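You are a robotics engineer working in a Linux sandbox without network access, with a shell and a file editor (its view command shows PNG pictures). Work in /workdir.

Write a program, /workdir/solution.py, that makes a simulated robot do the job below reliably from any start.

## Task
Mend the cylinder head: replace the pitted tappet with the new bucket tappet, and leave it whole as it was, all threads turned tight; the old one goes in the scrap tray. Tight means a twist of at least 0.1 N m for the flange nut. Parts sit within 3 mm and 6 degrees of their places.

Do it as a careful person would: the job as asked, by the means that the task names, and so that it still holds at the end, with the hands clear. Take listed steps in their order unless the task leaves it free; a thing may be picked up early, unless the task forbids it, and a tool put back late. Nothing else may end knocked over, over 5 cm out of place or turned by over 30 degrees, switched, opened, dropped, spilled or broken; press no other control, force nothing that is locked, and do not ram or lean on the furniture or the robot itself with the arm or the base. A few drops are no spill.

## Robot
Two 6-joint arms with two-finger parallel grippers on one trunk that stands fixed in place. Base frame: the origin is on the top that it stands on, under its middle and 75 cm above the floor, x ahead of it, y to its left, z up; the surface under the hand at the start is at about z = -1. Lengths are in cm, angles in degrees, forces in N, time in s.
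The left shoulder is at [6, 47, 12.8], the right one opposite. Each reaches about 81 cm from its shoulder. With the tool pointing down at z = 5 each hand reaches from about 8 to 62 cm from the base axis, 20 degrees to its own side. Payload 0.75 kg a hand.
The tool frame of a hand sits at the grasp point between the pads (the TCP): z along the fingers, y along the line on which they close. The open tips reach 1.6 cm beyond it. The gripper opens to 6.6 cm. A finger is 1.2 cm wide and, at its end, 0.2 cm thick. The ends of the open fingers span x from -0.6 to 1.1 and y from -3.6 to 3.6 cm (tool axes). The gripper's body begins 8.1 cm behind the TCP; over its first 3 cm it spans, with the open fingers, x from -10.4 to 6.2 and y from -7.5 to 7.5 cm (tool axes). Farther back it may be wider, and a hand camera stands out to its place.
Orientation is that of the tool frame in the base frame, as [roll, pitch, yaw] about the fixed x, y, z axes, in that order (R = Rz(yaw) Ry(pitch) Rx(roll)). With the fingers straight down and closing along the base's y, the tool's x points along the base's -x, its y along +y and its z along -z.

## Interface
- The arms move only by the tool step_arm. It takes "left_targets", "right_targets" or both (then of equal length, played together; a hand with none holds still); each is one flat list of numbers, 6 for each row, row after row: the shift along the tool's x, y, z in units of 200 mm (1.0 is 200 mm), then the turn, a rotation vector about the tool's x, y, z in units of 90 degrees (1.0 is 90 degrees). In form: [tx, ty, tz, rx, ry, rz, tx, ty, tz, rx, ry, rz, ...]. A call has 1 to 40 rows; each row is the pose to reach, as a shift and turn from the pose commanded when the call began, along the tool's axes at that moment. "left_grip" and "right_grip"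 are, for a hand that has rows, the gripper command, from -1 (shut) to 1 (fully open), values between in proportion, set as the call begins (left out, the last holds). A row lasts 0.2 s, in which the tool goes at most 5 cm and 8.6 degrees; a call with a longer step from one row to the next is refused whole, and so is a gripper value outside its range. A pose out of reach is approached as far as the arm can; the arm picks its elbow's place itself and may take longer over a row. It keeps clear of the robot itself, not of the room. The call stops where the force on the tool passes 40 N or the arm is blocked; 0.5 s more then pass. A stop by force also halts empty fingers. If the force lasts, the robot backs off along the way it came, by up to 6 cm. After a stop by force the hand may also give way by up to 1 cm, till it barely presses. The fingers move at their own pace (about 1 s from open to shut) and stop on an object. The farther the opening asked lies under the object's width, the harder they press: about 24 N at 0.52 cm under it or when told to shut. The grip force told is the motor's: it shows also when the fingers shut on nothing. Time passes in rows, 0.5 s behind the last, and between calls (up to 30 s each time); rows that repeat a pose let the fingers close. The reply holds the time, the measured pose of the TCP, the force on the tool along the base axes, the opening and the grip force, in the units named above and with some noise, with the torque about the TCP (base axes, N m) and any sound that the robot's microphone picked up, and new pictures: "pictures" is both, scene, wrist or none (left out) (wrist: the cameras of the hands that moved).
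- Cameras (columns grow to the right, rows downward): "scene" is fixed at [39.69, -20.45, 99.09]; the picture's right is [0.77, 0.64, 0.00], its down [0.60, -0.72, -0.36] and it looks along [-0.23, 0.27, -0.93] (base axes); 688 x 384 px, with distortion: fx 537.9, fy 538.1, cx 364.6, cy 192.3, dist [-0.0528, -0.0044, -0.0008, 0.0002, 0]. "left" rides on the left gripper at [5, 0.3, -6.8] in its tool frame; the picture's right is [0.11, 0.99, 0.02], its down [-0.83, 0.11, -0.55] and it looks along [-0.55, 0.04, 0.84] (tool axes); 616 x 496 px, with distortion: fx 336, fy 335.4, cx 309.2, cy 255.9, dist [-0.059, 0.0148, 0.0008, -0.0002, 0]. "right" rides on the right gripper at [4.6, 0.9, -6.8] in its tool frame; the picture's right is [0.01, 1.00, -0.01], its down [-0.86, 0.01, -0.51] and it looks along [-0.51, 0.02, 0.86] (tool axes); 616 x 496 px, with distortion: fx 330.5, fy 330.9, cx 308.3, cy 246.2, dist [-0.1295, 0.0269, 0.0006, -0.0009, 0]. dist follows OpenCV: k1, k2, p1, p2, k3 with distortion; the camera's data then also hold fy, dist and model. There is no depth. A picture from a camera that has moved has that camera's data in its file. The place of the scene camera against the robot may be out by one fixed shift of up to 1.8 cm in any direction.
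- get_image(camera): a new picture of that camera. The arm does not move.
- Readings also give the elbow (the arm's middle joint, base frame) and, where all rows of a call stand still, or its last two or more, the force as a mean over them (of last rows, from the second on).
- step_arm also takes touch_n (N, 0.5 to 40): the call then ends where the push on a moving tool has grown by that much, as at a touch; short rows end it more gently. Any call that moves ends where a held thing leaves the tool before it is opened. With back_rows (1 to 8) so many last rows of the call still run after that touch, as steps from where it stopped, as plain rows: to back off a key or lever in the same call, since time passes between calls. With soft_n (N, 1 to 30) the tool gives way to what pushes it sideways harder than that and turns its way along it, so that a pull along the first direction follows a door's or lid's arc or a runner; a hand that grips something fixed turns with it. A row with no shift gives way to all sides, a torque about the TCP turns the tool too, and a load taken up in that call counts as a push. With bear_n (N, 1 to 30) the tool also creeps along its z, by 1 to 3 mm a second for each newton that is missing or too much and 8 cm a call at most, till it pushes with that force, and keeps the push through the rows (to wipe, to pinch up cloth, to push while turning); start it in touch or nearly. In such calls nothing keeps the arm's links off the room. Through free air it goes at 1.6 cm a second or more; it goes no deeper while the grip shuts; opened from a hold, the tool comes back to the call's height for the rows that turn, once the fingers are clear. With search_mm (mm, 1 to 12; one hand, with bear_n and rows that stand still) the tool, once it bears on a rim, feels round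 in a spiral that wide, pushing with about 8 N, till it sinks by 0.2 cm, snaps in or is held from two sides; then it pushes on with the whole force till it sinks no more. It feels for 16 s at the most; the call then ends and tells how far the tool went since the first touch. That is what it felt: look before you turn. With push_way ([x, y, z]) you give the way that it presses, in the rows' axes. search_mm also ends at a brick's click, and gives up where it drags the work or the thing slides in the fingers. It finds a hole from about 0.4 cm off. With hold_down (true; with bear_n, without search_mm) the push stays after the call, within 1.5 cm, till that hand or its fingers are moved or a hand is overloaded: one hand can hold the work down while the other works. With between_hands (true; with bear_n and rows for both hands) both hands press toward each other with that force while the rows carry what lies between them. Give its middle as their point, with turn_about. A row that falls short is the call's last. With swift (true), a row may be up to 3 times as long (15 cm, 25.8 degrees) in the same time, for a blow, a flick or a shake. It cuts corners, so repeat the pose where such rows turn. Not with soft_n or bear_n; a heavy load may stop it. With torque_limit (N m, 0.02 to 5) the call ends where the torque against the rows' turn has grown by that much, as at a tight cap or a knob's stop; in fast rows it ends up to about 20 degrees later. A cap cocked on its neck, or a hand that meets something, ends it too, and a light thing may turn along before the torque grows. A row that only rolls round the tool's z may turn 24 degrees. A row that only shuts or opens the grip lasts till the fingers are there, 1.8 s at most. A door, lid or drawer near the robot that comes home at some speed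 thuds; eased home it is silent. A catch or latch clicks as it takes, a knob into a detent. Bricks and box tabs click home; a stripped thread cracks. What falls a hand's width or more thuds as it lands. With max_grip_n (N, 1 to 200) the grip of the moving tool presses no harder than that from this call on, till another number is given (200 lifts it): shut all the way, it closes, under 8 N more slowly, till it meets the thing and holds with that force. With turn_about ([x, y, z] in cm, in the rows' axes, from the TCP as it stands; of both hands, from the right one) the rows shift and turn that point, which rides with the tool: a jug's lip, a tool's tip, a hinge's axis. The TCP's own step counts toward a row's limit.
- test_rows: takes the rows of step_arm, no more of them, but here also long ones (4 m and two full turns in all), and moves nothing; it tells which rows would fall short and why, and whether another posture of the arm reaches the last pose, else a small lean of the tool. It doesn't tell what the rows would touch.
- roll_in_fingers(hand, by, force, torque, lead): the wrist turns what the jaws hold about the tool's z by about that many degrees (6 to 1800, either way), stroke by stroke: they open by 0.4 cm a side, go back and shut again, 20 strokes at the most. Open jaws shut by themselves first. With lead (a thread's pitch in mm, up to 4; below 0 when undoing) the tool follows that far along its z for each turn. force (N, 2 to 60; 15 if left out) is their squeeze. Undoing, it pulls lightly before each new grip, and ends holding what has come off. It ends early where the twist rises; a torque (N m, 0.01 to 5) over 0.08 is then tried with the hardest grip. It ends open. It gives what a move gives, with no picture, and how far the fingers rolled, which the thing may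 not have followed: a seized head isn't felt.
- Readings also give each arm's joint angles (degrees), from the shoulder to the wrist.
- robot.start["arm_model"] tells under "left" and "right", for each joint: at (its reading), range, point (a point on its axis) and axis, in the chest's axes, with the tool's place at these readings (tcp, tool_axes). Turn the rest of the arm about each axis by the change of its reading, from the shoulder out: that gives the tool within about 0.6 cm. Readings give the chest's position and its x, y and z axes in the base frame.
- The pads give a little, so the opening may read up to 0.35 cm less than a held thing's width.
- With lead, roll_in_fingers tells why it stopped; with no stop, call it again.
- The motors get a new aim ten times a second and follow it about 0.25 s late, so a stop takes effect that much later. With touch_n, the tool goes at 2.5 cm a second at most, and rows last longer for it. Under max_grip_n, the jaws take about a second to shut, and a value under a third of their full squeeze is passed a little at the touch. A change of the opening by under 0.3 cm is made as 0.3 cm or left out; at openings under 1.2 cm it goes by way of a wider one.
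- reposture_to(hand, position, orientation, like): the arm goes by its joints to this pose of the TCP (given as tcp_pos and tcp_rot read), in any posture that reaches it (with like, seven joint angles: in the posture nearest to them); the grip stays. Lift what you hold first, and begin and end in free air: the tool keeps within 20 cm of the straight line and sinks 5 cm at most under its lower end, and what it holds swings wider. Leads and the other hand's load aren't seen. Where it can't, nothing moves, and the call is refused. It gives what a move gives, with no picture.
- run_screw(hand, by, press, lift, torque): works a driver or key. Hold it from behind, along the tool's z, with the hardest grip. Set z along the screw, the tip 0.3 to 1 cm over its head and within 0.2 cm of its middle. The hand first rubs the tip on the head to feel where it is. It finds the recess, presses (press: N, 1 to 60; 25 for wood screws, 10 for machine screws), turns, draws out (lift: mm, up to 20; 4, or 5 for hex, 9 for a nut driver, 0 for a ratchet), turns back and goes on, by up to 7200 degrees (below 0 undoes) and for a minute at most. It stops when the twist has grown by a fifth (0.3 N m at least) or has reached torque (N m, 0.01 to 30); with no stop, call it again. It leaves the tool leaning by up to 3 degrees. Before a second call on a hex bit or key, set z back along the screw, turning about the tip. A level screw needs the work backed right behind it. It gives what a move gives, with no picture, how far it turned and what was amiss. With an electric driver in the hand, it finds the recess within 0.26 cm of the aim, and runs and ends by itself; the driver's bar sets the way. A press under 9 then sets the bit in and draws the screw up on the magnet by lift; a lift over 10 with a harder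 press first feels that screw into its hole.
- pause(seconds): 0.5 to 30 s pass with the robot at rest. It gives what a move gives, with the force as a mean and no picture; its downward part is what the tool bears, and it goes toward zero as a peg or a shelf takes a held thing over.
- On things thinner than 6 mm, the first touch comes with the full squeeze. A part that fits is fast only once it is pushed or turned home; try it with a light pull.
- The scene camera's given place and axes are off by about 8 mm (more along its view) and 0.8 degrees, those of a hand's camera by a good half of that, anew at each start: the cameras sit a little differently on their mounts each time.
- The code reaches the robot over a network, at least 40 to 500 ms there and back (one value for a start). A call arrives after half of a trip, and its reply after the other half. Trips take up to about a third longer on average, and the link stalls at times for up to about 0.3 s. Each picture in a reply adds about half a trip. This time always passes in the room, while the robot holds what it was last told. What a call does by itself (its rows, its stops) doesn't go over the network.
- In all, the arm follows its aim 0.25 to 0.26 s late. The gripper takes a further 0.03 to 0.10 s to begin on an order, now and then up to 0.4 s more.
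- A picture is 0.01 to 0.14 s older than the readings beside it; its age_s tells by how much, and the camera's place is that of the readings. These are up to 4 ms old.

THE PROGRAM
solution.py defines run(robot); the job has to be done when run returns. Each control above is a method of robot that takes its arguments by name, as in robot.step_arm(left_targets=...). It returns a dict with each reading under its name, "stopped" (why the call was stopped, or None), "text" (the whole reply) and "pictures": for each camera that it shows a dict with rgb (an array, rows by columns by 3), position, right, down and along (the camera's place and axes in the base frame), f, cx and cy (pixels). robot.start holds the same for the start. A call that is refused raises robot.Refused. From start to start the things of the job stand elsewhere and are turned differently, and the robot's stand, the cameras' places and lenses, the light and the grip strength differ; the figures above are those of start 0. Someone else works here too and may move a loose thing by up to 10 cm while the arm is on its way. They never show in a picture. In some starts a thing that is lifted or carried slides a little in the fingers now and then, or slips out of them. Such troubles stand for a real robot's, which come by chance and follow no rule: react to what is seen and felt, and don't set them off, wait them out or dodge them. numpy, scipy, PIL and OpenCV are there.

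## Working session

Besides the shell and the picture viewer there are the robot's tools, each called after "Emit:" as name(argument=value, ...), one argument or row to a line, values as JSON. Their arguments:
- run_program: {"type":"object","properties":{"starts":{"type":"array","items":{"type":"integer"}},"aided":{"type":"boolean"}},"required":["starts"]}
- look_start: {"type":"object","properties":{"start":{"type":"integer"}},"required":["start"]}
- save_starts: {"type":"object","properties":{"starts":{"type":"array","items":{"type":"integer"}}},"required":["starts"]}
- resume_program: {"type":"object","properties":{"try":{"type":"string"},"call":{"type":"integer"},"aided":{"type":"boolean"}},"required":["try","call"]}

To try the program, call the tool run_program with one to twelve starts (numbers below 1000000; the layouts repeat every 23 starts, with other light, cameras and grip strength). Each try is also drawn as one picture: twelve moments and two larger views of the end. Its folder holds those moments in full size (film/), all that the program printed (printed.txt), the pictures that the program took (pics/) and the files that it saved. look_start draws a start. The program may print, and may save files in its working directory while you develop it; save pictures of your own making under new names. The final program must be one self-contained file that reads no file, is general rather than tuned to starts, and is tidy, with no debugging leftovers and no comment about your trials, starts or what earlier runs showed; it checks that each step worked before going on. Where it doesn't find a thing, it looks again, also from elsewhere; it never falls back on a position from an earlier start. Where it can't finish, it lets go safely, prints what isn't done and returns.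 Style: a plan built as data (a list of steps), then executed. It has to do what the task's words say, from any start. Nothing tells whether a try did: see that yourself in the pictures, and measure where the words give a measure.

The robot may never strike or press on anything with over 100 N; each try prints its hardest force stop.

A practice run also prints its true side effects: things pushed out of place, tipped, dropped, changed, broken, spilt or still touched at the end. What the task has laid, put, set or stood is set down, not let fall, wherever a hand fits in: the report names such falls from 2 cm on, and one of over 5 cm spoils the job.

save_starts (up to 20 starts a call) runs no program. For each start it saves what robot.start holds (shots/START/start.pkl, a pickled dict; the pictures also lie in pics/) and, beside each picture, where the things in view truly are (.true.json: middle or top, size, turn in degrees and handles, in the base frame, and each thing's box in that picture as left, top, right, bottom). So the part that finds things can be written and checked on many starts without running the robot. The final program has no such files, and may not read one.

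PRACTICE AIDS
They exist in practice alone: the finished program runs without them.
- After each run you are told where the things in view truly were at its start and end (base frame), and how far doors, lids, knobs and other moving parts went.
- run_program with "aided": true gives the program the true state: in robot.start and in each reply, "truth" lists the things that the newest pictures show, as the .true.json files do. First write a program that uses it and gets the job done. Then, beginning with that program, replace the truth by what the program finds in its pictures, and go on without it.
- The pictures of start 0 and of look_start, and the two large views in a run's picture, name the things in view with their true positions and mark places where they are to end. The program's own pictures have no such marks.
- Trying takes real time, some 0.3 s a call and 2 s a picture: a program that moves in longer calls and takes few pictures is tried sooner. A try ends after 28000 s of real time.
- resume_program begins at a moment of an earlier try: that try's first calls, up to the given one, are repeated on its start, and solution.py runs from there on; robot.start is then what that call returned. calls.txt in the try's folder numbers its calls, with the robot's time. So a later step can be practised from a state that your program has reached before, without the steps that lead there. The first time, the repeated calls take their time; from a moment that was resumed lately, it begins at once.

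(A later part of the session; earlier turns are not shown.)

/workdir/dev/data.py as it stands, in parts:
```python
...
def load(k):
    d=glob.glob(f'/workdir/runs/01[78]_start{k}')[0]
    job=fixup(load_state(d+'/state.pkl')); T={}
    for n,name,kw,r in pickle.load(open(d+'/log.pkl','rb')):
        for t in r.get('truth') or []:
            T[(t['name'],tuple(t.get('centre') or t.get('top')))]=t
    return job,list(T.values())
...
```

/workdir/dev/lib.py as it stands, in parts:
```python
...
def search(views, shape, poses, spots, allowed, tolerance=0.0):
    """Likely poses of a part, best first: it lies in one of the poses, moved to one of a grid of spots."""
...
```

```bash
cd /workdir && cat src/80_steps.py; cat dev/harness.py; cat dev/build.sh; cat dev/ed.py; cat dev/exp11.py
```

```text
# ---------------------------------------------------------------------------------------------------- the nuts

PITCH, FREE_RISE = 0.125, 0.73
TIGHT = 0.13


class NutTurner:
    """A hand that turns one nut on its stud, stroke by stroke; way is 1 to undo it and -1 to do it up."""
    LONG, SHORT = 120, 60

    def __init__(self, hands, nut, way):
        self.hands, self.nut, self.way = hands, nut, way
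        self.arm = hands.nearest_arm(nut.home[:3, 3])
        self.rise = self.top = FREE_RISE * nut.size
        self.yaw = self.stroke_start(hands.head.yaw + 90)

    def stroke_start(self, flats):
        """The tool's yaw on the nut's flats from which a stroke stays clear of the wrist's limit and of the mast."""
        middle = -10 * self.arm.sign - self.way * self.LONG / 2
        return middle + wrap(flats - middle, 60)

    def on_nut(self, above=0.0):
        rise = np.clip(self.rise, 0, self.top)
        return frame(self.nut.home[:3, 3] + (rise + above + TIP - NUT.depth) * UP, down(self.yaw))

    def gauge(self):
        """See how high the nut sits on its stud and how it is turned."""
        nut, view = self.nut, self.hands.look(self.arm)
        shifts = grid([0], [-0.14, -0.07, 0, 0.07, 0.14], np.arange(-0.1, 1.1, 0.1)).reshape(-1, 3)
        pose = best_match(view, nut.shape, [nut.home @ frame(axes=turn("z", yaw)) for yaw in range(0, 60, 6)],
                          shifts @ turn("z", self.arm.yaw).T)
        pose, score = fit_shape(view, nut.shape, pose, [0.02, 0.1, 0.5, 0.5, 0.5, 10], turn("z", self.arm.yaw))
        trace_part("  gauge", self.hands, view, nut, pose, "score", score)
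        if score < Hands.CLEAR_MATCH - 0.05:
            nut.state = LOST
            raise Trouble(f"the {nut.name} is not seen on its stud")
        nut.pose = frame([*nut.home[:2, 3], pose[2, 3]], turn("z", yaw_of(pose)))
        return pose[2, 3] - nut.home[2, 3]

    def engage(self):
        """Bring the open fingers down beside the nut's flats."""
        self.hands.travel(self.arm, self.on_nut(2.0), NUT.opening, True)
        self.rise = float(np.clip(self.gauge(), 0, self.top))
        self.yaw = self.stroke_start(yaw_of(self.nut.pose))
        self.arm.settle(self.on_nut(1.4), 0.12, 0.3)
        self.arm.move(self.on_nut(), 0.4)

    def check_grip(self):
        if self.arm.opening < 0.7 * NUT.width:
            self.hands.let_go(self.arm, self.nut)
            raise Trouble(f"the fingers came off the {self.nut.name}")

    def stroke(self, firm):
        """Go back to the flats, grip and turn; tells whether the twist ended it.

        A firm stroke is short and slow, with the nut in the middle of the pads, which lies beside the tool's axis.
        """
        arm, degrees = self.arm, self.way * (self.SHORT if firm else self.LONG)
        if abs(self.yaw - arm.yaw) > 3 or arm.opening < 2:
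            arm.spin(self.yaw - arm.yaw, grip=NUT.opening)
        goal = shifted(self.on_nut(), -0.25 * firm * down(self.yaw + degrees / 3)[:, 0])
        arm.settle(goal, 0.13 if firm else 0.22, 0.18, 4)
        self.rise += PITCH * degrees / 360
        options = {"torque_limit": TIGHT} if self.way < 0 else {}
        reply = arm.spin(degrees, (self.on_nut() - goal)[2, 3], 6 if firm else 23.9, grip=0, **options)
        trace("  stroke", firm, arm.position - goal[:3, 3], "rise", self.rise, "turned", arm.yaw - self.yaw, "open", arm.opening, "T", arm.reading("torque")[2], (reply["stopped"] or "")[25:60])
        self.check_grip()
        if reply["stopped"]:
            self.yaw = self.stroke_start(arm.yaw)
        return "torque grew" in (reply["stopped"] or "")

    def comes_off(self):
        """Pull lightly, a little at a time; tells whether the nut follows till it is clear of its stud."""
        arm, held = self.arm, self.arm.pose
        while arm.position[2] < held[2, 3] + 1.0:
            before = arm.position[2]
            arm.move(frame([*held[:2, 3], before + 0.55], held[:3, :3]), 0.3, pressing=True)
            trace("  lift test", arm.position[2] - held[2, 3], self.rise, arm.push)
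            self.check_grip()
            if arm.position[2] < before + 0.17:
                arm.move(held)
                return False
        return True

    def undo(self):
        arm, nut = self.arm, self.nut
        self.engage()
        for count in range(30):
            self.stroke(firm=count == 0)
            held = arm.pose
            if self.rise > self.top - 0.06 and self.comes_off():
                nut.pose = arm.pose @ inv(held) @ frame(nut.home[:3, 3] + self.top * UP, turn("z", yaw_of(held)))
                self.hands.note_load(arm, nut)
                return
        self.hands.let_go(arm, nut)
        raise Trouble(f"the {nut.name} does not come off")

    def start(self):
        """Set the held nut on its stud and turn it, till a pull shows that the thread has taken it."""
        arm, nut = self.arm, self.nut
        for _ in range(4):
            pose = nut.home @ frame(axes=turn("z", self.yaw - yaw_of(nut.home @ inv(arm.in_hand))))
            self.hands.hover(arm, pose, 0.07)
            self.hands.press(arm, shifted(pose @ inv(arm.in_hand), (self.top + 0.25) * UP), 0.15)
            arm.spin(-self.LONG, -PITCH * self.LONG / 360, 12)
            if not self.comes_off():
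                arm.load, nut.pose, nut.state = None, nut.home, FITTED
                self.rise -= PITCH * self.LONG / 360
                return
        raise Trouble(f"the {nut.name} does not go onto its thread")

    def do_up(self):
        """Turn the nut until the twist rises; gives the number of strokes that this took."""
        for count in range(1, 45):
            if self.stroke(firm=self.rise < 0.15) and self.rise < 0.4:
                return count
        self.hands.let_go(self.arm, self.nut)
        raise Trouble(f"the {self.nut.name} does not get tight")

    def wring(self):
        """Go on by a degree or two at a time, till the wrist holds a twist that is well above tight."""
        for _ in range(8):
            self.arm.spin(-1.5)
            trace("  wring", self.arm.yaw, self.arm.reading("torque")[2], self.arm.opening, self.arm.reading("contact_force"))
            self.check_grip()
            if self.arm.reading("torque")[2] > 2 * TIGHT:
                return

    def leave(self):
        self.hands.let_go(self.arm, self.nut)
        if self.gauge() > 0.22:
            raise Trouble(f"the {self.nut.name} is not down on its cap")


# ---------------------------------------------------------------------------------------------------- the repair

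NUTS = ["first nut", "second nut", "third nut", "fourth nut"]
CAPS = ["first bearing cap", "second bearing cap"]


class Repair(Hands):
    """The steps of the repair. Each can be tried again from wherever it broke off."""

    def __init__(self, robot):
        super().__init__(robot)
        self.tray = None

    def add_part(self, name, kind, *place):
        self.parts[name] = Part(name, kind, self.head.size, frame(self.head.at(*place), self.head.axes))
        return self.parts[name]

    def flange_seen(self, head):
        flange = Shape(head.size).prism(1.86 * circle(24)[:, ::-1] - [15.77, 0, 0], [1.25, 0, 0], 0.3)
        pose, steps = frame(head.at(0, 0, AXIS_HEIGHT), head.axes), [-0.2, 0, 0.2]
        return sum(edge_scores(view, view.edge_maps(2), flange, pose, grid(steps, steps, [0]).reshape(-1, 3)).max() ** 2
                   for view in self.views)

    def survey(self):
        self.views, self.calibration = [], None
        for arm in self.arms:
            self.calibrate(arm)
        self.head = max((Head(self.head.position, self.head.yaw - half, self.head.size) for half in (0, 180)),
                        key=self.flange_seen)
        self.bench = Bench(self.head, self.views)
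        self.tray = self.bench.find_tray(self.views)
        for name, place in zip(NUTS, product(BEARINGS, (-STUD_SPAN, STUD_SPAN))):
            self.add_part(name, NUT, *place, NUT_TOP)
        for name, bearing_x in zip(CAPS, BEARINGS):
            self.add_part(name, CAP, bearing_x, 0, CAP_TOP)
        self.add_part("camshaft", SHAFT, 0, 0, AXIS_HEIGHT)
        trace_survey(self)

    def find_spare(self, name):
        if name not in self.parts:
            new = self.add_part(name, TAPPET, 0, 0, TAPPET_TOP)
            new.home, new.state = None, LOST
            self.confirm(new, self.candidates(self.views, new, [15, 0], [35, 48])[:4])
        self.locate(name)

    def locate(self, name):
        part = self.parts[name]
        if part.state == LOST:
            self.find(part)
        return part

    def take_off(self, name):
        part = self.locate(name)
        arm = self.nearest_arm(part.home[:3, 3])
        if part.state == FITTED and part.kind is NUT:
            NutTurner(self, part, 1).undo()
        elif part.state in (FITTED, UNSEATED):
            self.take_out(part, arm)
        if part.state == HELD:
            self.park(self.holder(part), arm)

    def spot_pitted(self, name):
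        """The pitted tappet is the one with a rusty top."""
        rust, looks = np.zeros(len(SEATS)), 0
        for along in (-4, 4, 0, -8, 8):
            view = self.look_at(self.nearest_arm(self.head.position), self.head.at(along, 0, TAPPET_TOP), 20)
            if view is None:
                continue
            pixels = view.project(self.head.at(np.array([1.15 * circle(16) + [seat, 0, TAPPET_TOP] for seat in SEATS])))
            warmth = view.sample(pixels, np.ascontiguousarray(self.bench.tints(view).real)) * view.shows(pixels)
            rust, looks = np.maximum(rust, np.percentile(warmth, 60, axis=1)), looks + 1
            trace("  rust", rust)
            if looks > 1 and rust.max() > np.sort(rust)[-2] + 0.12:
                self.add_part(name, TAPPET, SEATS[rust.argmax()], 0, TAPPET_TOP)
                return
        raise Trouble("no tappet looks pitted")

    def look_for_tray(self, arms):
        """Find the tray where it last was, or around that place; False if these arms see it nowhere."""
        middle = self.head.at(0, 0, -DECK_HEIGHT) if self.tray is None else self.tray
        for point in middle + np.r_[np.zeros((1, 3)), 11 * circle(5), 24 * circle(8)]:
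            view = self.look_at(min(arms, key=lambda arm: norm(arm.base - point)), point, 25)
            seen = view and self.bench.find_tray([view])
            trace("  tray", point, seen)
            if seen is not None:
                self.tray = seen
                return True
        return False

    def tray_pose(self, arm):
        """The pose in which the held part is best stood in the tray; None if that is out of the arm's reach."""
        poses = np.array([frame(self.tray + arm.load.height * UP + shift, turn("z", yaw))
                          for shift in np.r_[np.zeros((1, 3)), circle(6)] for yaw in range(0, 360, 15)])
        extra = 0.1 * norm((poses[:, :3, 3] - self.tray) * FLAT, axis=1)
        cost, index = self.cheapest(arm, poses @ inv(arm.in_hand), TAPPET.opening, extra)
        trace(" tray_pose", arm.side, self.tray, cost)
        return poses[index] if cost < (2.0 if arm is self.nearest_arm(self.tray) else 0.9) else None

    def scrap(self, name):
        old = self.locate(name)
        if self.tray is None and not self.look_for_tray([self.holder(old)] if old.state == HELD else self.arms):
            raise Trouble("the scrap tray was not found")
        if old.state in (FITTED, UNSEATED):
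            self.take_out(old, self.nearest_arm(self.tray))
        for _ in range(6):
            before = self.tray
            arm = self.take_anyhow(old, self.nearest_arm(before))
            if self.tray_pose(arm) is None or not self.look_for_tray([arm]):
                self.park(arm, self.nearest_arm(before))
            elif norm(self.tray - before) < 2 and self.tray_pose(arm) is not None:
                self.check_hold(arm)
                self.set_down(arm, self.tray_pose(arm))
                old.state = LOOSE
                return
        raise Trouble(f"the {name} did not get into the tray")

    def put_back(self, name, aside=np.zeros(3)):
        part = self.locate(name)
        if part.state == UNSEATED:
            self.take_out(part, self.busy)
        if part.state != FITTED:
            self.seat(self.take_for_fitting(part, self.arms), aside)
        if part.state != FITTED:
            raise Trouble(f"the {name} does not sit in its place")

    def fit_tappet(self, name, old_name):
        home = self.parts[name].home = self.parts[old_name].home
        gap = min((self.head.local(home[:3, 3])[0] - bearing_x for bearing_x in BEARINGS), key=abs)
        self.put_back(name, 0.3 * np.sign(gap) * self.head.axes[:, 0])

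    def screw_on(self, name):
        """A nut that is found at the very top of its stud may not be in the thread, and is set on anew."""
        nut = self.locate(name)
        turner = NutTurner(self, nut, -1)
        if nut.state == FITTED:
            turner.engage()
            if turner.rise > turner.top - 0.15:
                NutTurner(self, nut, 1).undo()
        if nut.state != FITTED:
            self.take_for_fitting(nut, [turner.arm])
            turner.start()
        turner.do_up()
        turner.leave()

    def tighten(self, name):
        """A tight nut resists a fresh grip on its flats from the first stroke on."""
        turner = NutTurner(self, self.locate(name), -1)
        turner.engage()
        turner.rise = 0.0
        strokes = turner.do_up()
        turner.wring()
        turner.leave()
        if strokes > 1:
            raise Trouble(f"the {name} still turns")

    def withdraw(self):
        if self.busy:
            self.travel(self.busy, self.home(self.busy), look=True)


@dataclass(frozen=True)
class Step:
    title: str
    action: object
    names: tuple = ()

    def __str__(self):
        return self.title.format(*self.names)


def for_each(names, title, action):
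    return [Step(title, action, (name,)) for name in names]


PLAN = [
    Step("look over the bench", Repair.survey),
    Step("find the {}", Repair.find_spare, ("new tappet",)),
    *for_each(NUTS + CAPS + ["camshaft"], "take the {} off and lay it aside", Repair.take_off),
    Step("find the {}", Repair.spot_pitted, ("pitted tappet",)),
    Step("put the {} in the scrap tray", Repair.scrap, ("pitted tappet",)),
    Step("fit the {} in place of the {}", Repair.fit_tappet, ("new tappet", "pitted tappet")),
    *for_each(["camshaft"] + CAPS, "put the {} back", Repair.put_back),
    *for_each(NUTS, "screw the {} on", Repair.screw_on),
    *for_each(NUTS, "turn the {} tight", Repair.tighten),
    Step("take the hands clear", Repair.withdraw),
]


def perform(repair, step, tries=5):
    for _ in range(tries):
        try:
            trace("STEP", step)
            return step.action(repair, *step.names)
        except Trouble as trouble:
            trace("TROUBLE", trouble)
            last = trouble
    raise last


def run(robot):
    repair = Repair(robot)
    trace_job(repair)
    for index, step in enumerate(PLAN):
        try:
            perform(repair, step)
        except Trouble as trouble:
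            print(f"Stopped: {trouble}. Not done: {'; '.join(map(str, PLAN[index:index + 1]))}.")
            return
    print("The head is mended.")

# ---- development harness
import pickle, os, time, sys, types, traceback
np.set_printoptions(precision=2, suppress=True, linewidth=200, legacy='1.25')
_CALLS=[0]; _LOG=[]
def trace(*a):
    with open('trace.txt','a') as f: print(f'[{_CALLS[0]}]',*[round(float(x),2) if isinstance(x,(float,np.floating)) else x for x in a],file=f)
class Counting:
    def __init__(s,robot): s.r=robot; s.start=robot.start; s.Refused=robot.Refused
    def __getattr__(s,name):
        f=getattr(s.r,name)
        def g(**k):
            try: r=f(**k)
            except s.r.Refused as e:
                trace('REFUSED',name,e); raise
            _CALLS[0]+=1
            h=k.get('hand') or ('left' if 'left_targets' in k else 'right')
            _LOG.append((_CALLS[0],name,k,{a:b for a,b in r.items() if a!='pictures'}))
            with open('raw.txt','a') as o:
                print(_CALLS[0],name,h,{a:(round(b,2) if isinstance(b,float) else b) for a,b in k.items() if 'targets' not in a},r.get('clock'),*[r.get(f'{h}_{n}') for n in('tcp_pos','tcp_rot','contact_force','torque','opening','grasp_force')],r.get('stopped'),
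                  [l for l in r['text'].split('\n') if not l.startswith(('left_','right_','clock','chest','left joints allow','right joints allow'))],file=o)
            return r
        return g
class _P(pickle.Pickler):
    def persistent_id(s,o):
        if isinstance(o,Counting): return 'robot'
        if isinstance(o,Kind): return 'g:'+[n for n in('NUT','CAP','TAPPET','SHAFT') if globals()[n] is o][0]
        if isinstance(o,types.FunctionType) and '<locals>' in o.__qualname__: return 'none'
        if isinstance(o,(type,types.FunctionType)) and globals().get(o.__name__) is o and o.__module__==View.__module__: return 'g:'+o.__name__
        if isinstance(o,np.ndarray) and o.dtype==np.float32 and o.size>100000 and o.ndim>=2 and o.min()>=0 and 20<o.max()<=255.1 and o.shape[2:] in((),(3,)): return ('im',cv2.imencode('.png',np.round(o).astype(np.uint8))[1].tobytes())
class _U(pickle.Unpickler):
    robot=None
    def persistent_load(s,k):
        if isinstance(k,tuple): return cv2.imdecode(np.frombuffer(k[1],np.uint8),-1).astype(np.float32)
        return s.robot if k=='robot' else None if k=='none' else globals()[k[2:]]
def save_state(job,name=None):
    with open(name or f'state_{_CALLS[0]}.pkl','wb') as f: _P(f).dump((job,_CALLS[0]))
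def load_state(path,robot=None):
    u=_U(open(path,'rb')); u.robot=robot; job,_CALLS[0]=u.load(); return job
def truth(reply,name,near=None):
    t=reply.get('truth') or []
    if isinstance(t,dict): t=t.get('things',[])
    t=[x for x in t if x['name']==name]
    if near is not None: t=sorted(t,key=lambda x:norm(np.array(x['centre'])-near))[:1]
    return [(x['centre'],x['yaw'],x.get('tilt')) for x in t]
def dump_log():
    pickle.dump(_LOG,open('log.pkl','wb'))

_VIEWS=[]; _JOB=[None]; _TRUE={}
_NAMES={'nut':'flange nut','cap':'cam bearing cap','aft':'camshaft','new':'bucket tappet','pit':'pitted tappet'}
def _tn(n): return _NAMES[n[:3] if 'tappet' in n else n[-3:]]
def trace_job(job): _JOB[0]=job
def trace_view(v):
    a=v.arm; _VIEWS.append((_CALLS[0],a.side,v.pose,v.tool,v.opening,a.eye,a.load and a.load.name,a.in_hand,{n:(p.pose,p.state) for n,p in _JOB[0].parts.items()}))
def trace_survey(job):
    T={}
    for l in _LOG:
        for t in l[3].get('truth') or []:
            if 'centre' in t: T[t['name'],tuple(t['centre'])]=t
    h=job.head; trace('head',h.position,h.yaw,h.size,'tray',job.tray)
    taps=np.array([t['centre'] for t in T.values() if 'tappet' in t['name'] and t['centre'][2]>5])
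    if len(taps):
        caps=np.array([t['centre'] for t in T.values() if 'cap' in t['name']]); nuts=np.array([t['centre'] for t in T.values() if 'nut' in t['name']])
        P=np.r_[taps,caps,nuts]; L=h.local(P); M=np.array([[x,0] for x in SEATS+BEARINGS]+[[b,y] for b in BEARINGS for y in(-STUD_SPAN,STUD_SPAN)])
        m=M[norm(L[:,None,:2]-M,axis=2).argmin(1)]@[1,1j]; g,o=np.polyfit(m,P[:,:2]@[1,1j],1)
        z=np.mean([taps[:,2].mean()-(TAPPET_TOP-1.265)*h.size,caps[:,2].mean()-(CAP_TOP-.865)*h.size])
        _TRUE['T']=frame(h.position,h.axes)@inv(frame([o.real,o.imag,z],turn('z',np.degrees(np.angle(g)))))
        trace('true shaft yaw',[t['yaw'] for t in T.values() if t['name']=='camshaft'],'true size',abs(g))
    save_state(job,'survey.pkl')
def trace_part(tag,job,view,part,pose,*more):
    h=job.head; c=carry(pose,np.array([-1.585,0,.17])*part.size if part.kind is SHAFT else -part.height/2*UP); out=[]
    if h.covers(c) and part.home is not None: out=['home',h.axes.T@(pose-part.home)[:3,3]]
    else: out=['at',c]
    out+=['tilt',round(between(pose[:3,2],UP),1)]
    if 'T' in _TRUE:
        t=truth(view.arm.reply,_tn(part.name),carry(inv(_TRUE['T']),c))
        if t:
            e=view.tool[:3,:3].T@(c-carry(_TRUE['T'],t[0][0])); dy=wrap(yaw_of(pose)-t[0][1]-yaw_of(_TRUE['T'])-30*(part.kind is NUT),60 if part.kind is NUT else 360)
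            out+=['ERR',e,round(dy) if part.kind is not TAPPET else '','ttilt',t[0][2]]
    trace(tag,part.name,*out,*more)
_run=run
def run(robot):
    robot=Counting(robot)
    try: _run(robot)
    except Exception: trace('CRASH',traceback.format_exc()); print(traceback.format_exc()[-300:])
    finally:
        dump_log(); pickle.dump(_VIEWS,open('views.pkl','wb')); trace('END cpu',time.process_time())
#!/bin/sh
cd /workdir; cat src/*.py dev/harness.py > dev/lib.py; cat dev/lib.py "$@" > solution.py; python3 -m py_compile solution.py
def sub(f,a,b):
    s=open('/workdir/src/'+f).read(); assert s.count(a)==1,(f,a,s.count(a)); open('/workdir/src/'+f,'w').write(s.replace(a,b))
def cut(f,a,b,new):
    s=open('/workdir/src/'+f).read(); i=s.index(a); j=s.index(b,i) if b else len(s); open('/workdir/src/'+f,'w').write(s[:i]+new+s[j:])

def _exp(robot):
    job=Repair(robot); trace_job(job); job.survey(); job.find_spare('new tappet'); part=job.parts['new tappet']
    arm=job.arms[0]; out=[]
    job.travel(arm,job.home(arm))
    if robot.start['right_tcp_pos'][0]*100%2<5:
      for heading in (0,45,90):
        for yaw in range(-135,136,45):
            for inward in (0,30):
                for z in (2,10):
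                    axes=turn('z',heading)@turn('y',inward)@down(yaw)
                    read=arm.chain.pose(arm.joints)
                    poses=[frame(arm.base*FLAT+turn('z',heading)@[32,0,22],axes)]+[frame(arm.base*FLAT+turn('z',heading)@[r,0,z],axes) for r in range(28,7,-1)]
                    rows=[np.r_[s[:3,3]/20,np.degrees(rotation_vector(s[:3,:3]))/90] for s in inv(read)@np.array(poses)]
                    try: t=robot.r.test_rows(right_targets=[float(v) for v in np.ravel(rows)])['text']
                    except Exception as e: t=str(e)
                    out.append((heading,yaw,inward,z,t))
    pickle.dump(out,open('reach.pkl','wb'))
    def shots(n):
        seen=[]
        for dist in (25,15,15):
            t=truth(arm.reply,'bucket tappet',part.position) if arm.reply.get('truth') else None
            p=carry(_TRUE['T'],t[0][0]) if t else part.position
            v=job.look_at(arm,p,dist,seen); seen.append(v)
        return truth(arm.reply,'bucket tappet',p)[0]
    arm=job.take_anyhow(part,job.nearest_arm(part.position)); job.park(arm,arm)
    h=bearing(part.position-arm.base); c=part.position-1.265*UP
    for n in range(2):
        for lean,grip in ((-36,0),(36,4.4)):
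            ax=down(h,lean); goal=frame(c+(0.45*UP if grip else 0)-ax@[.35,0,TIP-.5],ax)
            job.travel(arm,shifted(goal,4*UP),None if grip else 4.4,True); job.look(arm); arm.settle(shifted(goal,2.5*UP),.12,.3)
            arm.move(goal,.4); arm.stay(grip=grip,look=True); job.look(arm); arm.move(shifted(arm.pose,3.5*UP),1.,look=True); job.look(arm)
        t=shots(n); trace('now',t); c=carry(_TRUE['T'],t[0])
_run=_exp
```

```bash
cd /workdir && python3 - <<'E'
import pickle,re
o=pickle.load(open('runs/023_start14/reach.pkl','rb'))
print(o[0][4][:1500]); print('----'); print(o[13][4][:1500])
E
cat runs/023_start14/trace.txt | cut -c1-170 | tail -40; ls runs/023_start14 runs/023_start14/pics | tail -30
```

```text
right hand would fall short: row 14, 15, 16, 17, 18, 19, 20, 21, 22 (row 14: the arm would meet the robot's body; short by 0.8 cm and 0.0 degrees; no clear posture reaches the last pose from here)
----
right hand would fall short: row 19, 20, 21, 22 (row 19: the arm would meet the robot's body; short by 0.6 cm and 0.0 degrees; no clear posture reaches the last pose from here)
[29] head [13.98 -5.87  9.59] -89.83 1.01 tray [ 14.75 -28.5    0.72]
[29] true shaft yaw [-90.0] true size 1.01
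[29]   candidate new tappet 3.1 [  4.   -26.7    2.87]
[29]   candidate new tappet 0.32 [26.5   6.9   2.87]
[29]   candidate new tappet 0.15 [ 20.5  -16.2    2.87]
[29]   route right [  5.75 -26.28   9.93] 0.0 cost 0.01 top 28.15 14
[30]   sight new tappet at [  4.01 -26.38   1.59] tilt 0.0 ERR [ 0.12  0.03 -0.08]  ttilt 0 score 0.91 moved [ 0.01  0.32 -0.  ]
[30]   route right [ 24. -36.  28.] 0.0 cost 0.01 top 28.0 14
[31]  fetch new tappet right cost 0.0 yaw 100.99 lean 0.0
[31]   route right [  3.95 -26.09   7.69] 100.99 cost 0.03 top 27.73 24
[32]   sight new tappet at [  4.1  -26.4    1.59] tilt 0.0 ERR [-0.01 -0.01 -0.11]  ttilt 0 score 0.76 moved [ 0.09 -0.02 -0.  ]
[33]   sight new tappet at [  4.07 -26.35   1.51] tilt 0.0 ERR [-0.06  0.02 -0.03]  ttilt 0 score 0.76 moved [-0.03  0.05 -0.08]
[36]   hold new tappet at [  4.14 -26.34   1.48] tilt 0.4 ERR [-0.07 -0.05 -0.01]  ttilt 0 score 0.76 slid [-0.02  0.    0.02] [-0.37  0.34 -0.03]
[37]  free_place new tappet [  2.   -21.     2.87] -133.13 room 3.64 cost 0.09
[37]   route right [  2.15 -20.72   9.65] 62.32 cost 0.02 top 9.65 11
[38]   hold new tappet at [  1.97 -21.16   7.32] tilt 0.4 ERR [-0.08  0.01 -0.05]  ttilt 1 score 0.8 slid [-0. -0. -0.] [ 0.01 -0.32 -0.05]
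[40]   press [ 0.05  0.01 -0.16] [-1.1  1.4 26. ] None
[43]   sight new tappet at [  2.09 -20.99   1.46] tilt 0.0 ERR [-0.09  0.11  0.02]  ttilt 0 score 0.72 moved [ 0.04 -0.01  0.03]
[43]   route right [  2.15 -21.35   6.56] 98.59 cost 0.39 top 9.56 19
[48]   route right [  1.95 -20.07   6.6 ] 98.59 cost 0.62 top 21.31 31
[58]   route right [  1.97 -22.03  18.75] 100.0 cost 0.57 top 21.53 16
[59]   route right [  3.4  -20.66   8.91] -160.0 cost 0.0 top 18.9 23
[60]   route right [  2.22 -19.71   8.91] -40.0 cost 0.03 top 13.91 49
[62] now ([2.9, -20.5, 1.4], -170.0, 90)
[62]   route right [  2.59 -20.88   6.77] 98.59 cost 0.34 top 13.77 39
[68]   route right [  2.4  -19.61   6.81] 98.59 cost 0.64 top 21.21 31
[76]   route right [  1.14 -19.14  18.55] 100.0 cost 0.52 top 21.44 16
[77]   route right [  2.58 -17.76   8.71] -160.0 cost 0.0 top 18.69 23
[78]   route right [  1.39 -16.82   8.71] -40.0 cost 0.02 top 11.71 47
[80] now ([2.1, -17.6, 1.2], 160.0, 180)
[80] END cpu 25.98
150_right.json
150_right.png
159_right.json
159_right.png
161_right.json
161_right.png
162_right.json
162_right.png
163_right.json
163_right.png
166_right.json
166_right.png
169_right.json
169_right.png
173_right.json
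173_right.png
174_right.json
174_right.png
175_right.json
175_right.png
182_right.json
182_right.png
183_right.json
183_right.png
184_right.json
184_right.png
186_right.json
186_right.png
189_right.json
189_right.png
```

```bash
cd /workdir && python3 - <<'E'
import pickle,re
o=pickle.load(open('runs/023_start14/reach.pkl','rb'))
from collections import defaultdict
T=defaultdict(dict)
for h,y,i,z,t in o:
    m=re.search(r'fall short: row (\d+).*?\(row \d+: ([^;]*)',t)
    T[h,i,z][y]=(('%2d'%(30-int(m.group(1))) if int(m.group(1))>1 else '32')+m.group(2).split()[-1][:4]) if m else 'ok'
for k in T: print(k,T[k])
E
sed -n 44,80p runs/023_start14/raw.txt | cut -c1-210; ls runs/023_start14/pics | grep png | tr '\n' ' '
```

```text
(0, 0, 2) {-135: '16body', -90: '16body', -45: '16body', 0: '13body', 45: '16body', 90: '16body', 135: '16body'}
(0, 0, 10) {-135: '11body', -90: '13body', -45: '13body', 0: '11body', 45: '11body', 90: '13body', 135: '13body'}
(0, 30, 2) {-135: '13body', -90: '13body', -45: '13body', 0: '11body', 45: '13body', 90: '14body', 135: '13body'}
(0, 30, 10) {-135: ' 9body', -90: ' 9body', -45: ' 9body', 0: ' 8body', 45: ' 9body', 90: ' 9body', 135: ' 9body'}
(45, 0, 2) {-135: '16body', -90: '17body', -45: '17body', 0: '13body', 45: '16body', 90: '17body', 135: '17body'}
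(45, 0, 10) {-135: '10body', -90: '10body', -45: '10body', 0: ' 9body', 45: '10body', 90: '10body', 135: ' 9body'}
(45, 30, 2) {-135: '13body', -90: '14body', -45: '14body', 0: '11body', 45: '13body', 90: '14body', 135: '13body'}
(45, 30, 10) {-135: ' 9body', -90: ' 9body', -45: ' 9body', 0: ' 9body', 45: '10body', 90: ' 9body', 135: ' 9body'}
(90, 0, 2) {-135: '16body', -90: '16body', -45: '15body', 0: '13body', 45: '16body', 90: '16body', 135: '32shou'}
(90, 0, 10) {-135: '13body', -90: '14body', -45: '12body', 0: '11body', 45: '13body', 90: '14body', 135: '32shou'}
(90, 30, 2) {-135: '13body', -90: '14body', -45: '12body', 0: '11body', 45: '14body', 90: '14body', 135: '32shou'}
(90, 30, 10) {-135: ' 9body', -90: ' 9body', -45: '10body', 0: '11body', 45: ' 9body', 90: ' 9body', 135: '32shou'}
44 step_arm right {'right_grip': 0.33, 'pictures': 'wrist'} 126.2 [2.25, -21.11, 6.63] [-175.0, 36.5, -73.9] [1.2, 0.7, 9.7] [-0.44, 0.02, -0.03] 4.4 0.1 None []
45 step_arm right {} 127.2 [2.09, -21.16, 5.18] [-175.3, 36.9, -74.1] [-1.0, 0.0, 9.8] [-0.47, -0.04, -0.08] 4.4 0.1 None []
46 step_arm right {} 129.6 [1.92, -21.25, 2.64] [-175.9, 36.6, -74.1] [-0.1, 0.8, 9.9] [-0.44, -0.09, 0.04] 4.4 0.1 None []
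47 step_arm right {'right_grip': -1.0, 'pictures': 'wrist'} 130.6 [1.92, -21.25, 2.64] [-175.8, 36.6, -73.9] [-1.7, 1.8, 9.5] [-0.39, -0.06, -0.06] 2.79 33.0 None []
48 step_arm right {'pictures': 'wrist'} 132.4 [2.08, -21.14, 6.43] [-175.5, 37.0, -74.1] [1.8, 4.2, -10.4] [0.05, 0.08, -0.04] 2.79 32.7 None []
49 step_arm right {'pictures': 'wrist'} 140.8 [2.8, -19.62, 5.91] [-179.1, -35.5, -77.2] [-2.0, 4.8, 5.8] [-0.37, -0.03, -0.05] 2.79 32.9 None []
50 step_arm right {} 141.9 [2.74, -19.56, 5.1] [-178.7, -34.8, -78.2] [-5.0, 8.7, 12.7] [0.31, -0.96, 0.34] 2.79 33.0 None []
51 step_arm right {} 142.9 [2.74, -19.47, 5.03] [-178.7, -34.3, -78.3] [-7.2, 15.7, 16.1] [0.57, -1.19, 0.28] 2.79 32.3 None []
52 step_arm right {} 143.8 [2.77, -19.52, 5.06] [-179.3, -33.9, -77.2] [-5.6, 16.7, 19.0] [0.64, -1.31, 0.32] 2.79 32.6 None []
53 step_arm right {} 144.8 [2.77, -19.57, 5.13] [-179.4, -34.0, -76.9] [-3.4, 1.9, 17.0] [1.34, -1.1, 0.41] 2.79 32.1 None []
54 step_arm right {} 145.8 [2.77, -19.64, 5.24] [179.9, -34.6, -76.4] [-3.2, -3.1, 19.5] [1.28, -1.36, 0.78] 2.79 32.8 None []
55 step_arm right {} 146.7 [2.75, -19.6, 5.2] [-179.8, -34.5, -76.8] [-3.1, 10.5, 30.5] [0.77, -1.46, 0.74] 2.79 33.5 None []
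56 step_arm right {} 148.1 [2.74, -19.49, 5.02] [-178.8, -34.0, -78.1] [0.0, -3.2, -1.2] [0.47, -0.01, 0.0] 2.79 33.0 stopped in row 4 (right hand): the force on the tool passed its limit at 40 N (the readings 
57 step_arm right {'right_grip': 0.33, 'pictures': 'wrist'} 149.0 [2.75, -19.49, 5.03] [-178.8, -34.0, -78.1] [1.3, -3.9, -1.9] [0.41, 0.05, 0.05] 4.39 0.0 None ['stops so far: 1, the hardest at 40 N']
58 step_arm right {'pictures': 'wrist'} 151.0 [2.77, -19.54, 8.27] [-178.8, -34.4, -78.3] [-0.8, -1.8, -9.3] [0.41, 0.16, -0.06] 4.39 0.0 None ['stops so far: 1, the hardest at 40 N']
59 step_arm right {'right_grip': 1.0, 'pictures': 'wrist'} 156.5 [2.69, -21.76, 18.76] [-178.0, -9.0, -76.4] [0.9, 2.1, 6.4] [-0.39, 0.02, -0.04] 6.6 0.1 None ['stops so far: 1, the hardest at 40 N']
60 step_arm right {'right_grip': 1.0, 'pictures': 'wrist'} 162.2 [4.09, -20.06, 9.04] [-179.8, -2.4, 24.6] [-0.9, 4.3, 5.5] [-0.4, -0.02, -0.05] 6.6 0.1 None ['stops so far: 1, the hardest at 40 N']
61 step_arm right {'right_grip': 1.0} 169.5 [3.38, -19.73, 13.52] [-178.8, 2.0, -127.6] [0.2, -9.5, -3.4] [-0.15, -0.14, 0.05] 6.6 0.0 None ['stops so far: 1, the hardest at 40 N']
62 step_arm right {'right_grip': 1.0, 'pictures': 'wrist'} 174.2 [2.82, -19.07, 9.03] [177.4, 0.8, 144.2] [0.2, 1.9, 8.3] [-0.38, -0.03, 0.0] 6.6 0.0 None ['stops so far: 1, the hardest at 40 N']
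63 step_arm right {'right_grip': 0.33} 183.0 [2.97, -20.52, 14.14] [173.0, 32.3, -97.0] [-3.4, 9.2, 4.1] [-0.42, -0.11, 0.01] 4.39 0.0 None ['stops so far: 1, the hardest at 40 N']
64 step_arm right {'right_grip': 0.33, 'pictures': 'wrist'} 185.8 [2.82, -20.82, 6.43] [-175.0, 35.8, -74.0] [-1.5, -0.3, 9.1] [-0.39, -0.09, 0.07] 4.39 0.1 None ['stops so far: 1, the hardest at 40 N']
65 step_arm right {} 186.8 [2.67, -20.6, 5.42] [-175.4, 36.2, -74.4] [-0.4, 0.3, 9.7] [-0.41, -0.05, 0.07] 4.39 0.1 None ['stops so far: 1, the hardest at 40 N']
66 step_arm right {} 189.1 [2.87, -21.04, 2.69] [-174.5, 35.4, -73.6] [0.5, -0.1, 8.9] [-0.42, -0.05, 0.08] 4.39 0.1 None ['stops so far: 1, the hardest at 40 N']
67 step_arm right {'right_grip': -1.0, 'pictures': 'wrist'} 190.1 [2.92, -21.16, 2.64] [-174.5, 35.3, -73.7] [1.1, -1.5, 8.8] [-0.44, 0.06, -0.1] 2.81 32.7 None ['stops so far: 1, the hardest at 40 N']
68 step_arm right {'pictures': 'wrist'} 191.9 [3.17, -21.28, 6.33] [-173.8, 35.6, -74.2] [-0.9, 3.3, -13.6] [0.39, 0.0, 0.04] 2.81 33.0 None ['stops so far: 1, the hardest at 40 N']
69 step_arm right {'pictures': 'wrist'} 200.3 [3.0, -19.2, 6.28] [-179.7, -35.5, -77.2] [-0.1, 3.9, 5.1] [-0.37, -0.03, 0.01] 2.81 33.5 None ['stops so far: 1, the hardest at 40 N']
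70 step_arm right {} 201.3 [3.16, -19.11, 5.17] [-178.9, -35.2, -78.1] [-2.8, 7.7, 10.0] [0.16, -0.52, 0.07] 2.81 33.0 None ['stops so far: 1, the hardest at 40 N']
71 step_arm right {} 202.4 [3.17, -19.11, 5.16] [-178.8, -35.2, -78.1] [-5.8, 11.4, 11.2] [0.52, -1.09, 0.25] 2.81 32.7 None ['stops so far: 1, the hardest at 40 N']
72 step_arm right {} 203.3 [3.15, -19.13, 5.19] [-179.5, -34.9, -77.4] [-6.6, 15.1, 12.5] [0.51, -1.15, 0.23] 2.81 33.0 None ['stops so far: 1, the hardest at 40 N']
73 step_arm right {} 204.3 [3.17, -19.15, 5.19] [180.0, -34.3, -76.6] [-5.9, 20.5, 15.5] [0.38, -1.02, 0.27] 2.81 33.4 None ['stops so far: 1, the hardest at 40 N']
74 step_arm right {} 206.1 [3.14, -18.89, 4.9] [-177.9, -33.1, -79.1] [0.2, -1.4, -1.9] [0.41, 0.01, 0.0] 2.81 33.2 stopped in row 7 (right hand): the force on the tool passed its limit at 40 N (the readings ar
75 step_arm right {'right_grip': 0.33, 'pictures': 'wrist'} 207.1 [3.14, -18.9, 4.91] [-177.9, -33.2, -79.1] [1.4, -3.4, -1.1] [0.44, 0.07, 0.1] 4.4 0.1 None ['stops so far: 2, the hardest at 40 N']
76 step_arm right {'pictures': 'wrist'} 208.9 [3.17, -19.0, 8.19] [-177.9, -33.6, -79.2] [0.8, -0.2, -9.0] [0.41, 0.06, 0.0] 4.4 0.1 None ['stops so far: 2, the hardest at 40 N']
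77 step_arm right {'right_grip': 1.0, 'pictures': 'wrist'} 214.0 [1.94, -18.76, 18.55] [-178.0, -9.3, -76.2] [0.2, 1.7, 7.1] [-0.39, -0.08, 0.0] 6.6 0.1 None ['stops so far: 2, the hardest at 40 N']
78 step_arm right {'right_grip': 1.0, 'pictures': 'wrist'} 219.7 [3.23, -17.2, 8.68] [-179.6, -2.6, 24.8] [-2.1, 3.1, 4.5] [-0.38, -0.07, -0.06] 6.6 0.0 None ['stops so far: 2, the hardest at 40 N']
79 step_arm right {'right_grip': 1.0} 226.9 [2.41, -16.68, 11.45] [-179.2, 2.1, -133.9] [2.1, -8.8, -2.9] [0.12, 0.1, 0.03] 6.6 0.1 None ['stops so far: 2, the hardest at 40 N']
80 step_arm right {'right_grip': 1.0, 'pictures': 'wrist'} 231.2 [2.12, -16.37, 8.61] [177.2, 0.8, 144.8] [0.8, 2.4, 6.2] [-0.45, 0.02, -0.06] 6.6 0.1 None ['stops so far: 2, the hardest at 40 N']
000_left.png 000_right.png 000_scene.png 001_right.png 002_right.png 003_right.png 005_right.png 006_right.png 007_right.png 009_right.png 010_right.png 011_right.png 013_right.png 014_right.png 016_right.png 017_right.png 021_left.png 023_left.png 024_left.png 025_left.png 027_left.png 028_left.png 029_left.png 031_left.png 032_left.png 034_left.png 035_left.png 037_left.png 041_right.png 129_right.png 131_right.png 134_right.png 137_right.png 143_right.png 144_right.png 148_right.png 149_right.png 150_right.png 159_right.png 161_right.png 162_right.png 163_right.png 166_right.png 169_right.png 173_right.png 174_right.png 175_right.png 182_right.png 183_right.png 184_right.png 186_right.png 189_right.png 
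```

```bash
cd /workdir && cat dev/mont.py | head -20; P=runs/023_start14/pics; python3 dev/mont.py view/a.png 3 1 $P/162_right.png $P/163_right.png $P/166_right.png $P/184_right.png $P/186_right.png $P/189_right.png; cat dev/data.py dev/draw.py dev/show.py
```

```text
import sys, cv2, numpy as np, os
def mont(ims,out,cols=2,scale=1.0,labels=None):
    ims=[cv2.imread(i) if isinstance(i,str) else i for i in ims]
    ims=[cv2.resize(i,None,fx=scale,fy=scale,interpolation=cv2.INTER_AREA if scale<1 else cv2.INTER_CUBIC) for i in ims]
    H=max(i.shape[0] for i in ims); W=max(i.shape[1] for i in ims)
    rows=(len(ims)+cols-1)//cols
    g=np.zeros((rows*H,cols*W,3),np.uint8)
    for k,i in enumerate(ims):
        if labels: cv2.putText(i,str(labels[k]),(4,16),0,0.5,(0,0,0),3); cv2.putText(i,str(labels[k]),(4,16),0,0.5,(0,255,255),1)
        g[k//cols*H:k//cols*H+i.shape[0],k%cols*W:k%cols*W+i.shape[1]]=i
    cv2.imwrite(out,g)
if __name__=='__main__':
    mont(sys.argv[4:],sys.argv[1],int(sys.argv[2]),float(sys.argv[3]),[os.path.basename(a)[:-4] for a in sys.argv[4:]])
from draw import *
import glob, json
def fixup(job):
    for v in job.views:
        if v.arm: v.covered=finger_mask(v,v.arm.eye)
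    return job
def load(k):
    d=glob.glob(f'/workdir/runs/01[78]_start{k}')[0]
    job=fixup(load_state(d+'/state.pkl')); T={}
    for n,name,kw,r in pickle.load(open(d+'/log.pkl','rb')):
        for t in r.get('truth') or []:
            T[(t['name'],tuple(t.get('centre') or t.get('top')))]=t
    return job,list(T.values())
def picture(path):
    j=json.load(open(path[:-4]+'.json')); j['rgb']=cv2.imread(path)[...,::-1]; return j
def old_views():
    d='/workdir/runs/015_start0'; job=fixup(load_state(d+'/state_275.pkl'))
    L=[l for l in pickle.load(open(d+'/log.pkl','rb')) if l[2].get('pictures')]
    out={}
    for l,f in zip(L,sorted(glob.glob(d+'/pics/*.png'))):
        side='left' if 'left' in f else 'right'; arm=job.arms[side=='left']
        arm.take(dict(l[3],pictures={side:picture(f)})); v=job.look(arm); v.truth=l[3]['truth']; out[int(f.split('/')[-1][:3])]=v
    return job,out
class Rec: pass
def run_views(d,calls=None):
    """job after survey, {call: view} with .truth,.load,.in_hand,.parts ; job.T maps truth to belief frame"""
    d='/workdir/runs/'+d; job=load_state(d+'/survey.pkl'); L=pickle.load(open(d+'/log.pkl','rb'))
    lib._LOG[:]=L[:lib._CALLS[0]]; t,s=lib.trace,lib.save_state; lib.trace=lib.save_state=lambda *a:None; lib.trace_survey(job); lib.trace,lib.save_state=t,s
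    job.T=lib._TRUE.get('T'); files=[f for f in sorted(glob.glob(d+'/pics/*.png'),key=lambda f:int(f.split('/')[-1].split('_')[0])) if not f.split('/')[-1].startswith('000')]
    F={l[0]:(f,l[3]) for l,f in zip([l for l in L if l[2].get('pictures')],files)}; out={}
    for c,side,pose,tool,op,eye,load,ih,parts in pickle.load(open(d+'/views.pkl','rb')):
        if calls is not None and not (calls(c,load,parts) if callable(calls) else c in calls): continue
        if c not in F: continue
        v=View(picture(F[c][0])); v.arm=job.arms[side=='left']; v.pose,v.tool,v.opening=pose,tool,op; v.covered=finger_mask(v,eye)
        v.truth,v.load,v.in_hand,v.parts,v.reply=F[c][1].get('truth'),load,ih,parts,F[c][1]; out[c]=v
    return job,out
def pic_of(d,call):
    d='/workdir/runs/'+d; files=[f for f in sorted(glob.glob(d+'/pics/*.png'),key=lambda f:int(f.split('/')[-1].split('_')[0])) if not f.split('/')[-1].startswith('000')]
    C=[int(l.split()[0]) for l in open(d+'/raw.txt') if "'pictures'" in l]
    k=max(i for i,c in enumerate(C) if c<=call); return files[k],C[k]
def layout(k):
    lib.Job=Repair; job,T=load(k); job.parts={}; job.busy=None
    for v in job.views: v.head=None
    for a in job.arms: a.load=None; a.base=a.chain.points[1]; a.sign=np.sign(a.base[1])
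    views=job.views; c,t=job.calibrate,lib.trace_survey
    job.calibrate=lambda arm:setattr(job,'views',views); lib.trace_survey=lambda j:None; job.survey(); lib.trace_survey=t
    return job,T
import sys; sys.path.insert(0,'/workdir/dev')
from lib import *
import lib
def canvas(view,k=2):
    return cv2.resize(np.clip(view.colour,0,255).astype(np.uint8)[...,::-1],None,fx=k,fy=k,interpolation=cv2.INTER_CUBIC)
def dots(im,view,pts,col=(0,255,0),k=2,r=1):
    for p in view.project(np.reshape(pts,(-1,3))):
        if view.holds(p): cv2.circle(im,tuple(np.round(((p+.5)*k-.5)*16).astype(int)),int(r*16),col,-1,cv2.LINE_AA,4)
def crop(im,view,pt,w,k=2):
    c=np.round((view.project(pt)+.5)*k).astype(int); pad=cv2.copyMakeBorder(im,w,w,w,w,cv2.BORDER_CONSTANT)
    c=np.clip(c,0,np.array(im.shape[1::-1]))
    return pad[c[1]:c[1]+2*w,c[0]:c[0]+2*w]
def sheet(ims,out,cols,labels=None):
    h=max(i.shape[0] for i in ims);w=max(i.shape[1] for i in ims);rows=-(-len(ims)//cols)
    S=np.zeros((rows*h,cols*w,3),np.uint8)
    for n,i in enumerate(ims):
        if i.ndim==2: i=cv2.cvtColor(i,cv2.COLOR_GRAY2BGR)
        y,x=n//cols*h,n%cols*w; S[y:y+i.shape[0],x:x+i.shape[1]]=i
        if labels: 
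            cv2.putText(S,str(labels[n]),(x+3,y+13),0,.42,(0,0,0),3); cv2.putText(S,str(labels[n]),(x+3,y+13),0,.42,(0,255,255),1)
    cv2.imwrite(out,S)
# show.py run calls... : pictures with believed held part drawn
from data import *
d=sys.argv[1]; calls=[int(c) for c in sys.argv[2:]]; ims=[]; lab=[]
try: job,V=run_views(d,[pic_of(d,c)[1] for c in calls])
except Exception as e: print(e); V={}
for c in calls:
    f,c=pic_of(d,c)
    if c in V:
        v=V[c]; im=canvas(v,1)
        for n,(p,s) in v.parts.items():
            if s in(HELD,LOOSE):
                kind=NUT if 'nut' in n else CAP if 'cap' in n else SHAFT if 'shaft' in n else TAPPET; sh=kind.form(job.head.size)
                dots(im,v,carry(p,sh.seen(p,v)[0]),(0,255,0) if s==HELD else (255,0,255),1,0.8)
    else: im=cv2.imread(f)
    ims.append(cv2.resize(im,None,fx=.75,fy=.75,interpolation=cv2.INTER_AREA) if len(calls)>4 else im); lab.append(c)
sheet(ims,'/workdir/view/a.png',2 if len(calls)<=4 else 3,lab)
```

View /workdir/view/a.png

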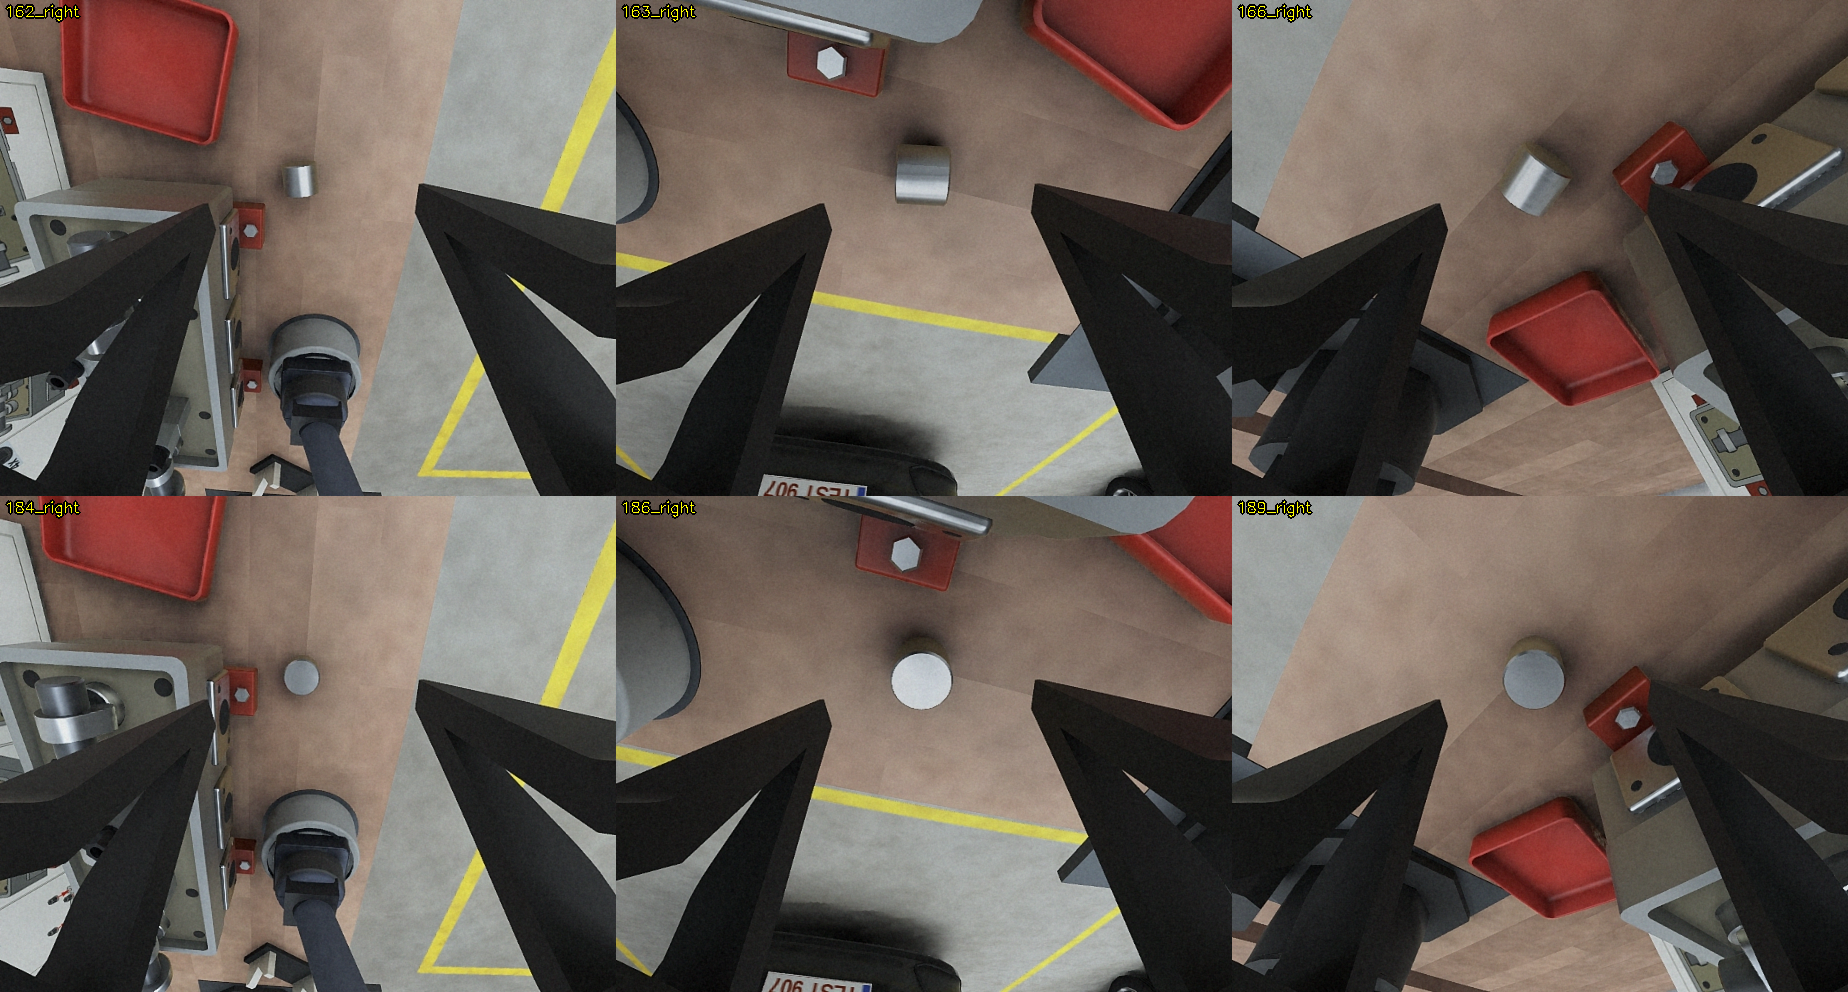

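```bash
cd /workdir && python3 - <<'E'
import cv2,numpy as np
P='runs/023_start14/pics/'
ims=[]
for n,c in (('041',(306,178)),('129',(306,215)),('143',(306,235)),('144',(306,235)),('163',(306,176)),('166',(304,180)),('186',(306,178)),('189',(302,178))):
    try:
        im=cv2.imread(P+n+'_right.png'); w=55
        ims.append(cv2.resize(im[c[1]-w:c[1]+w,c[0]-w:c[0]+w],None,fx=3.5,fy=3.5,interpolation=cv2.INTER_CUBIC))
    except Exception as e: print(n,e)
cv2.imwrite('view/a.png',np.vstack([np.hstack(ims[:4]),np.hstack(ims[4:8])]))
E
```

```text
(no output)
```

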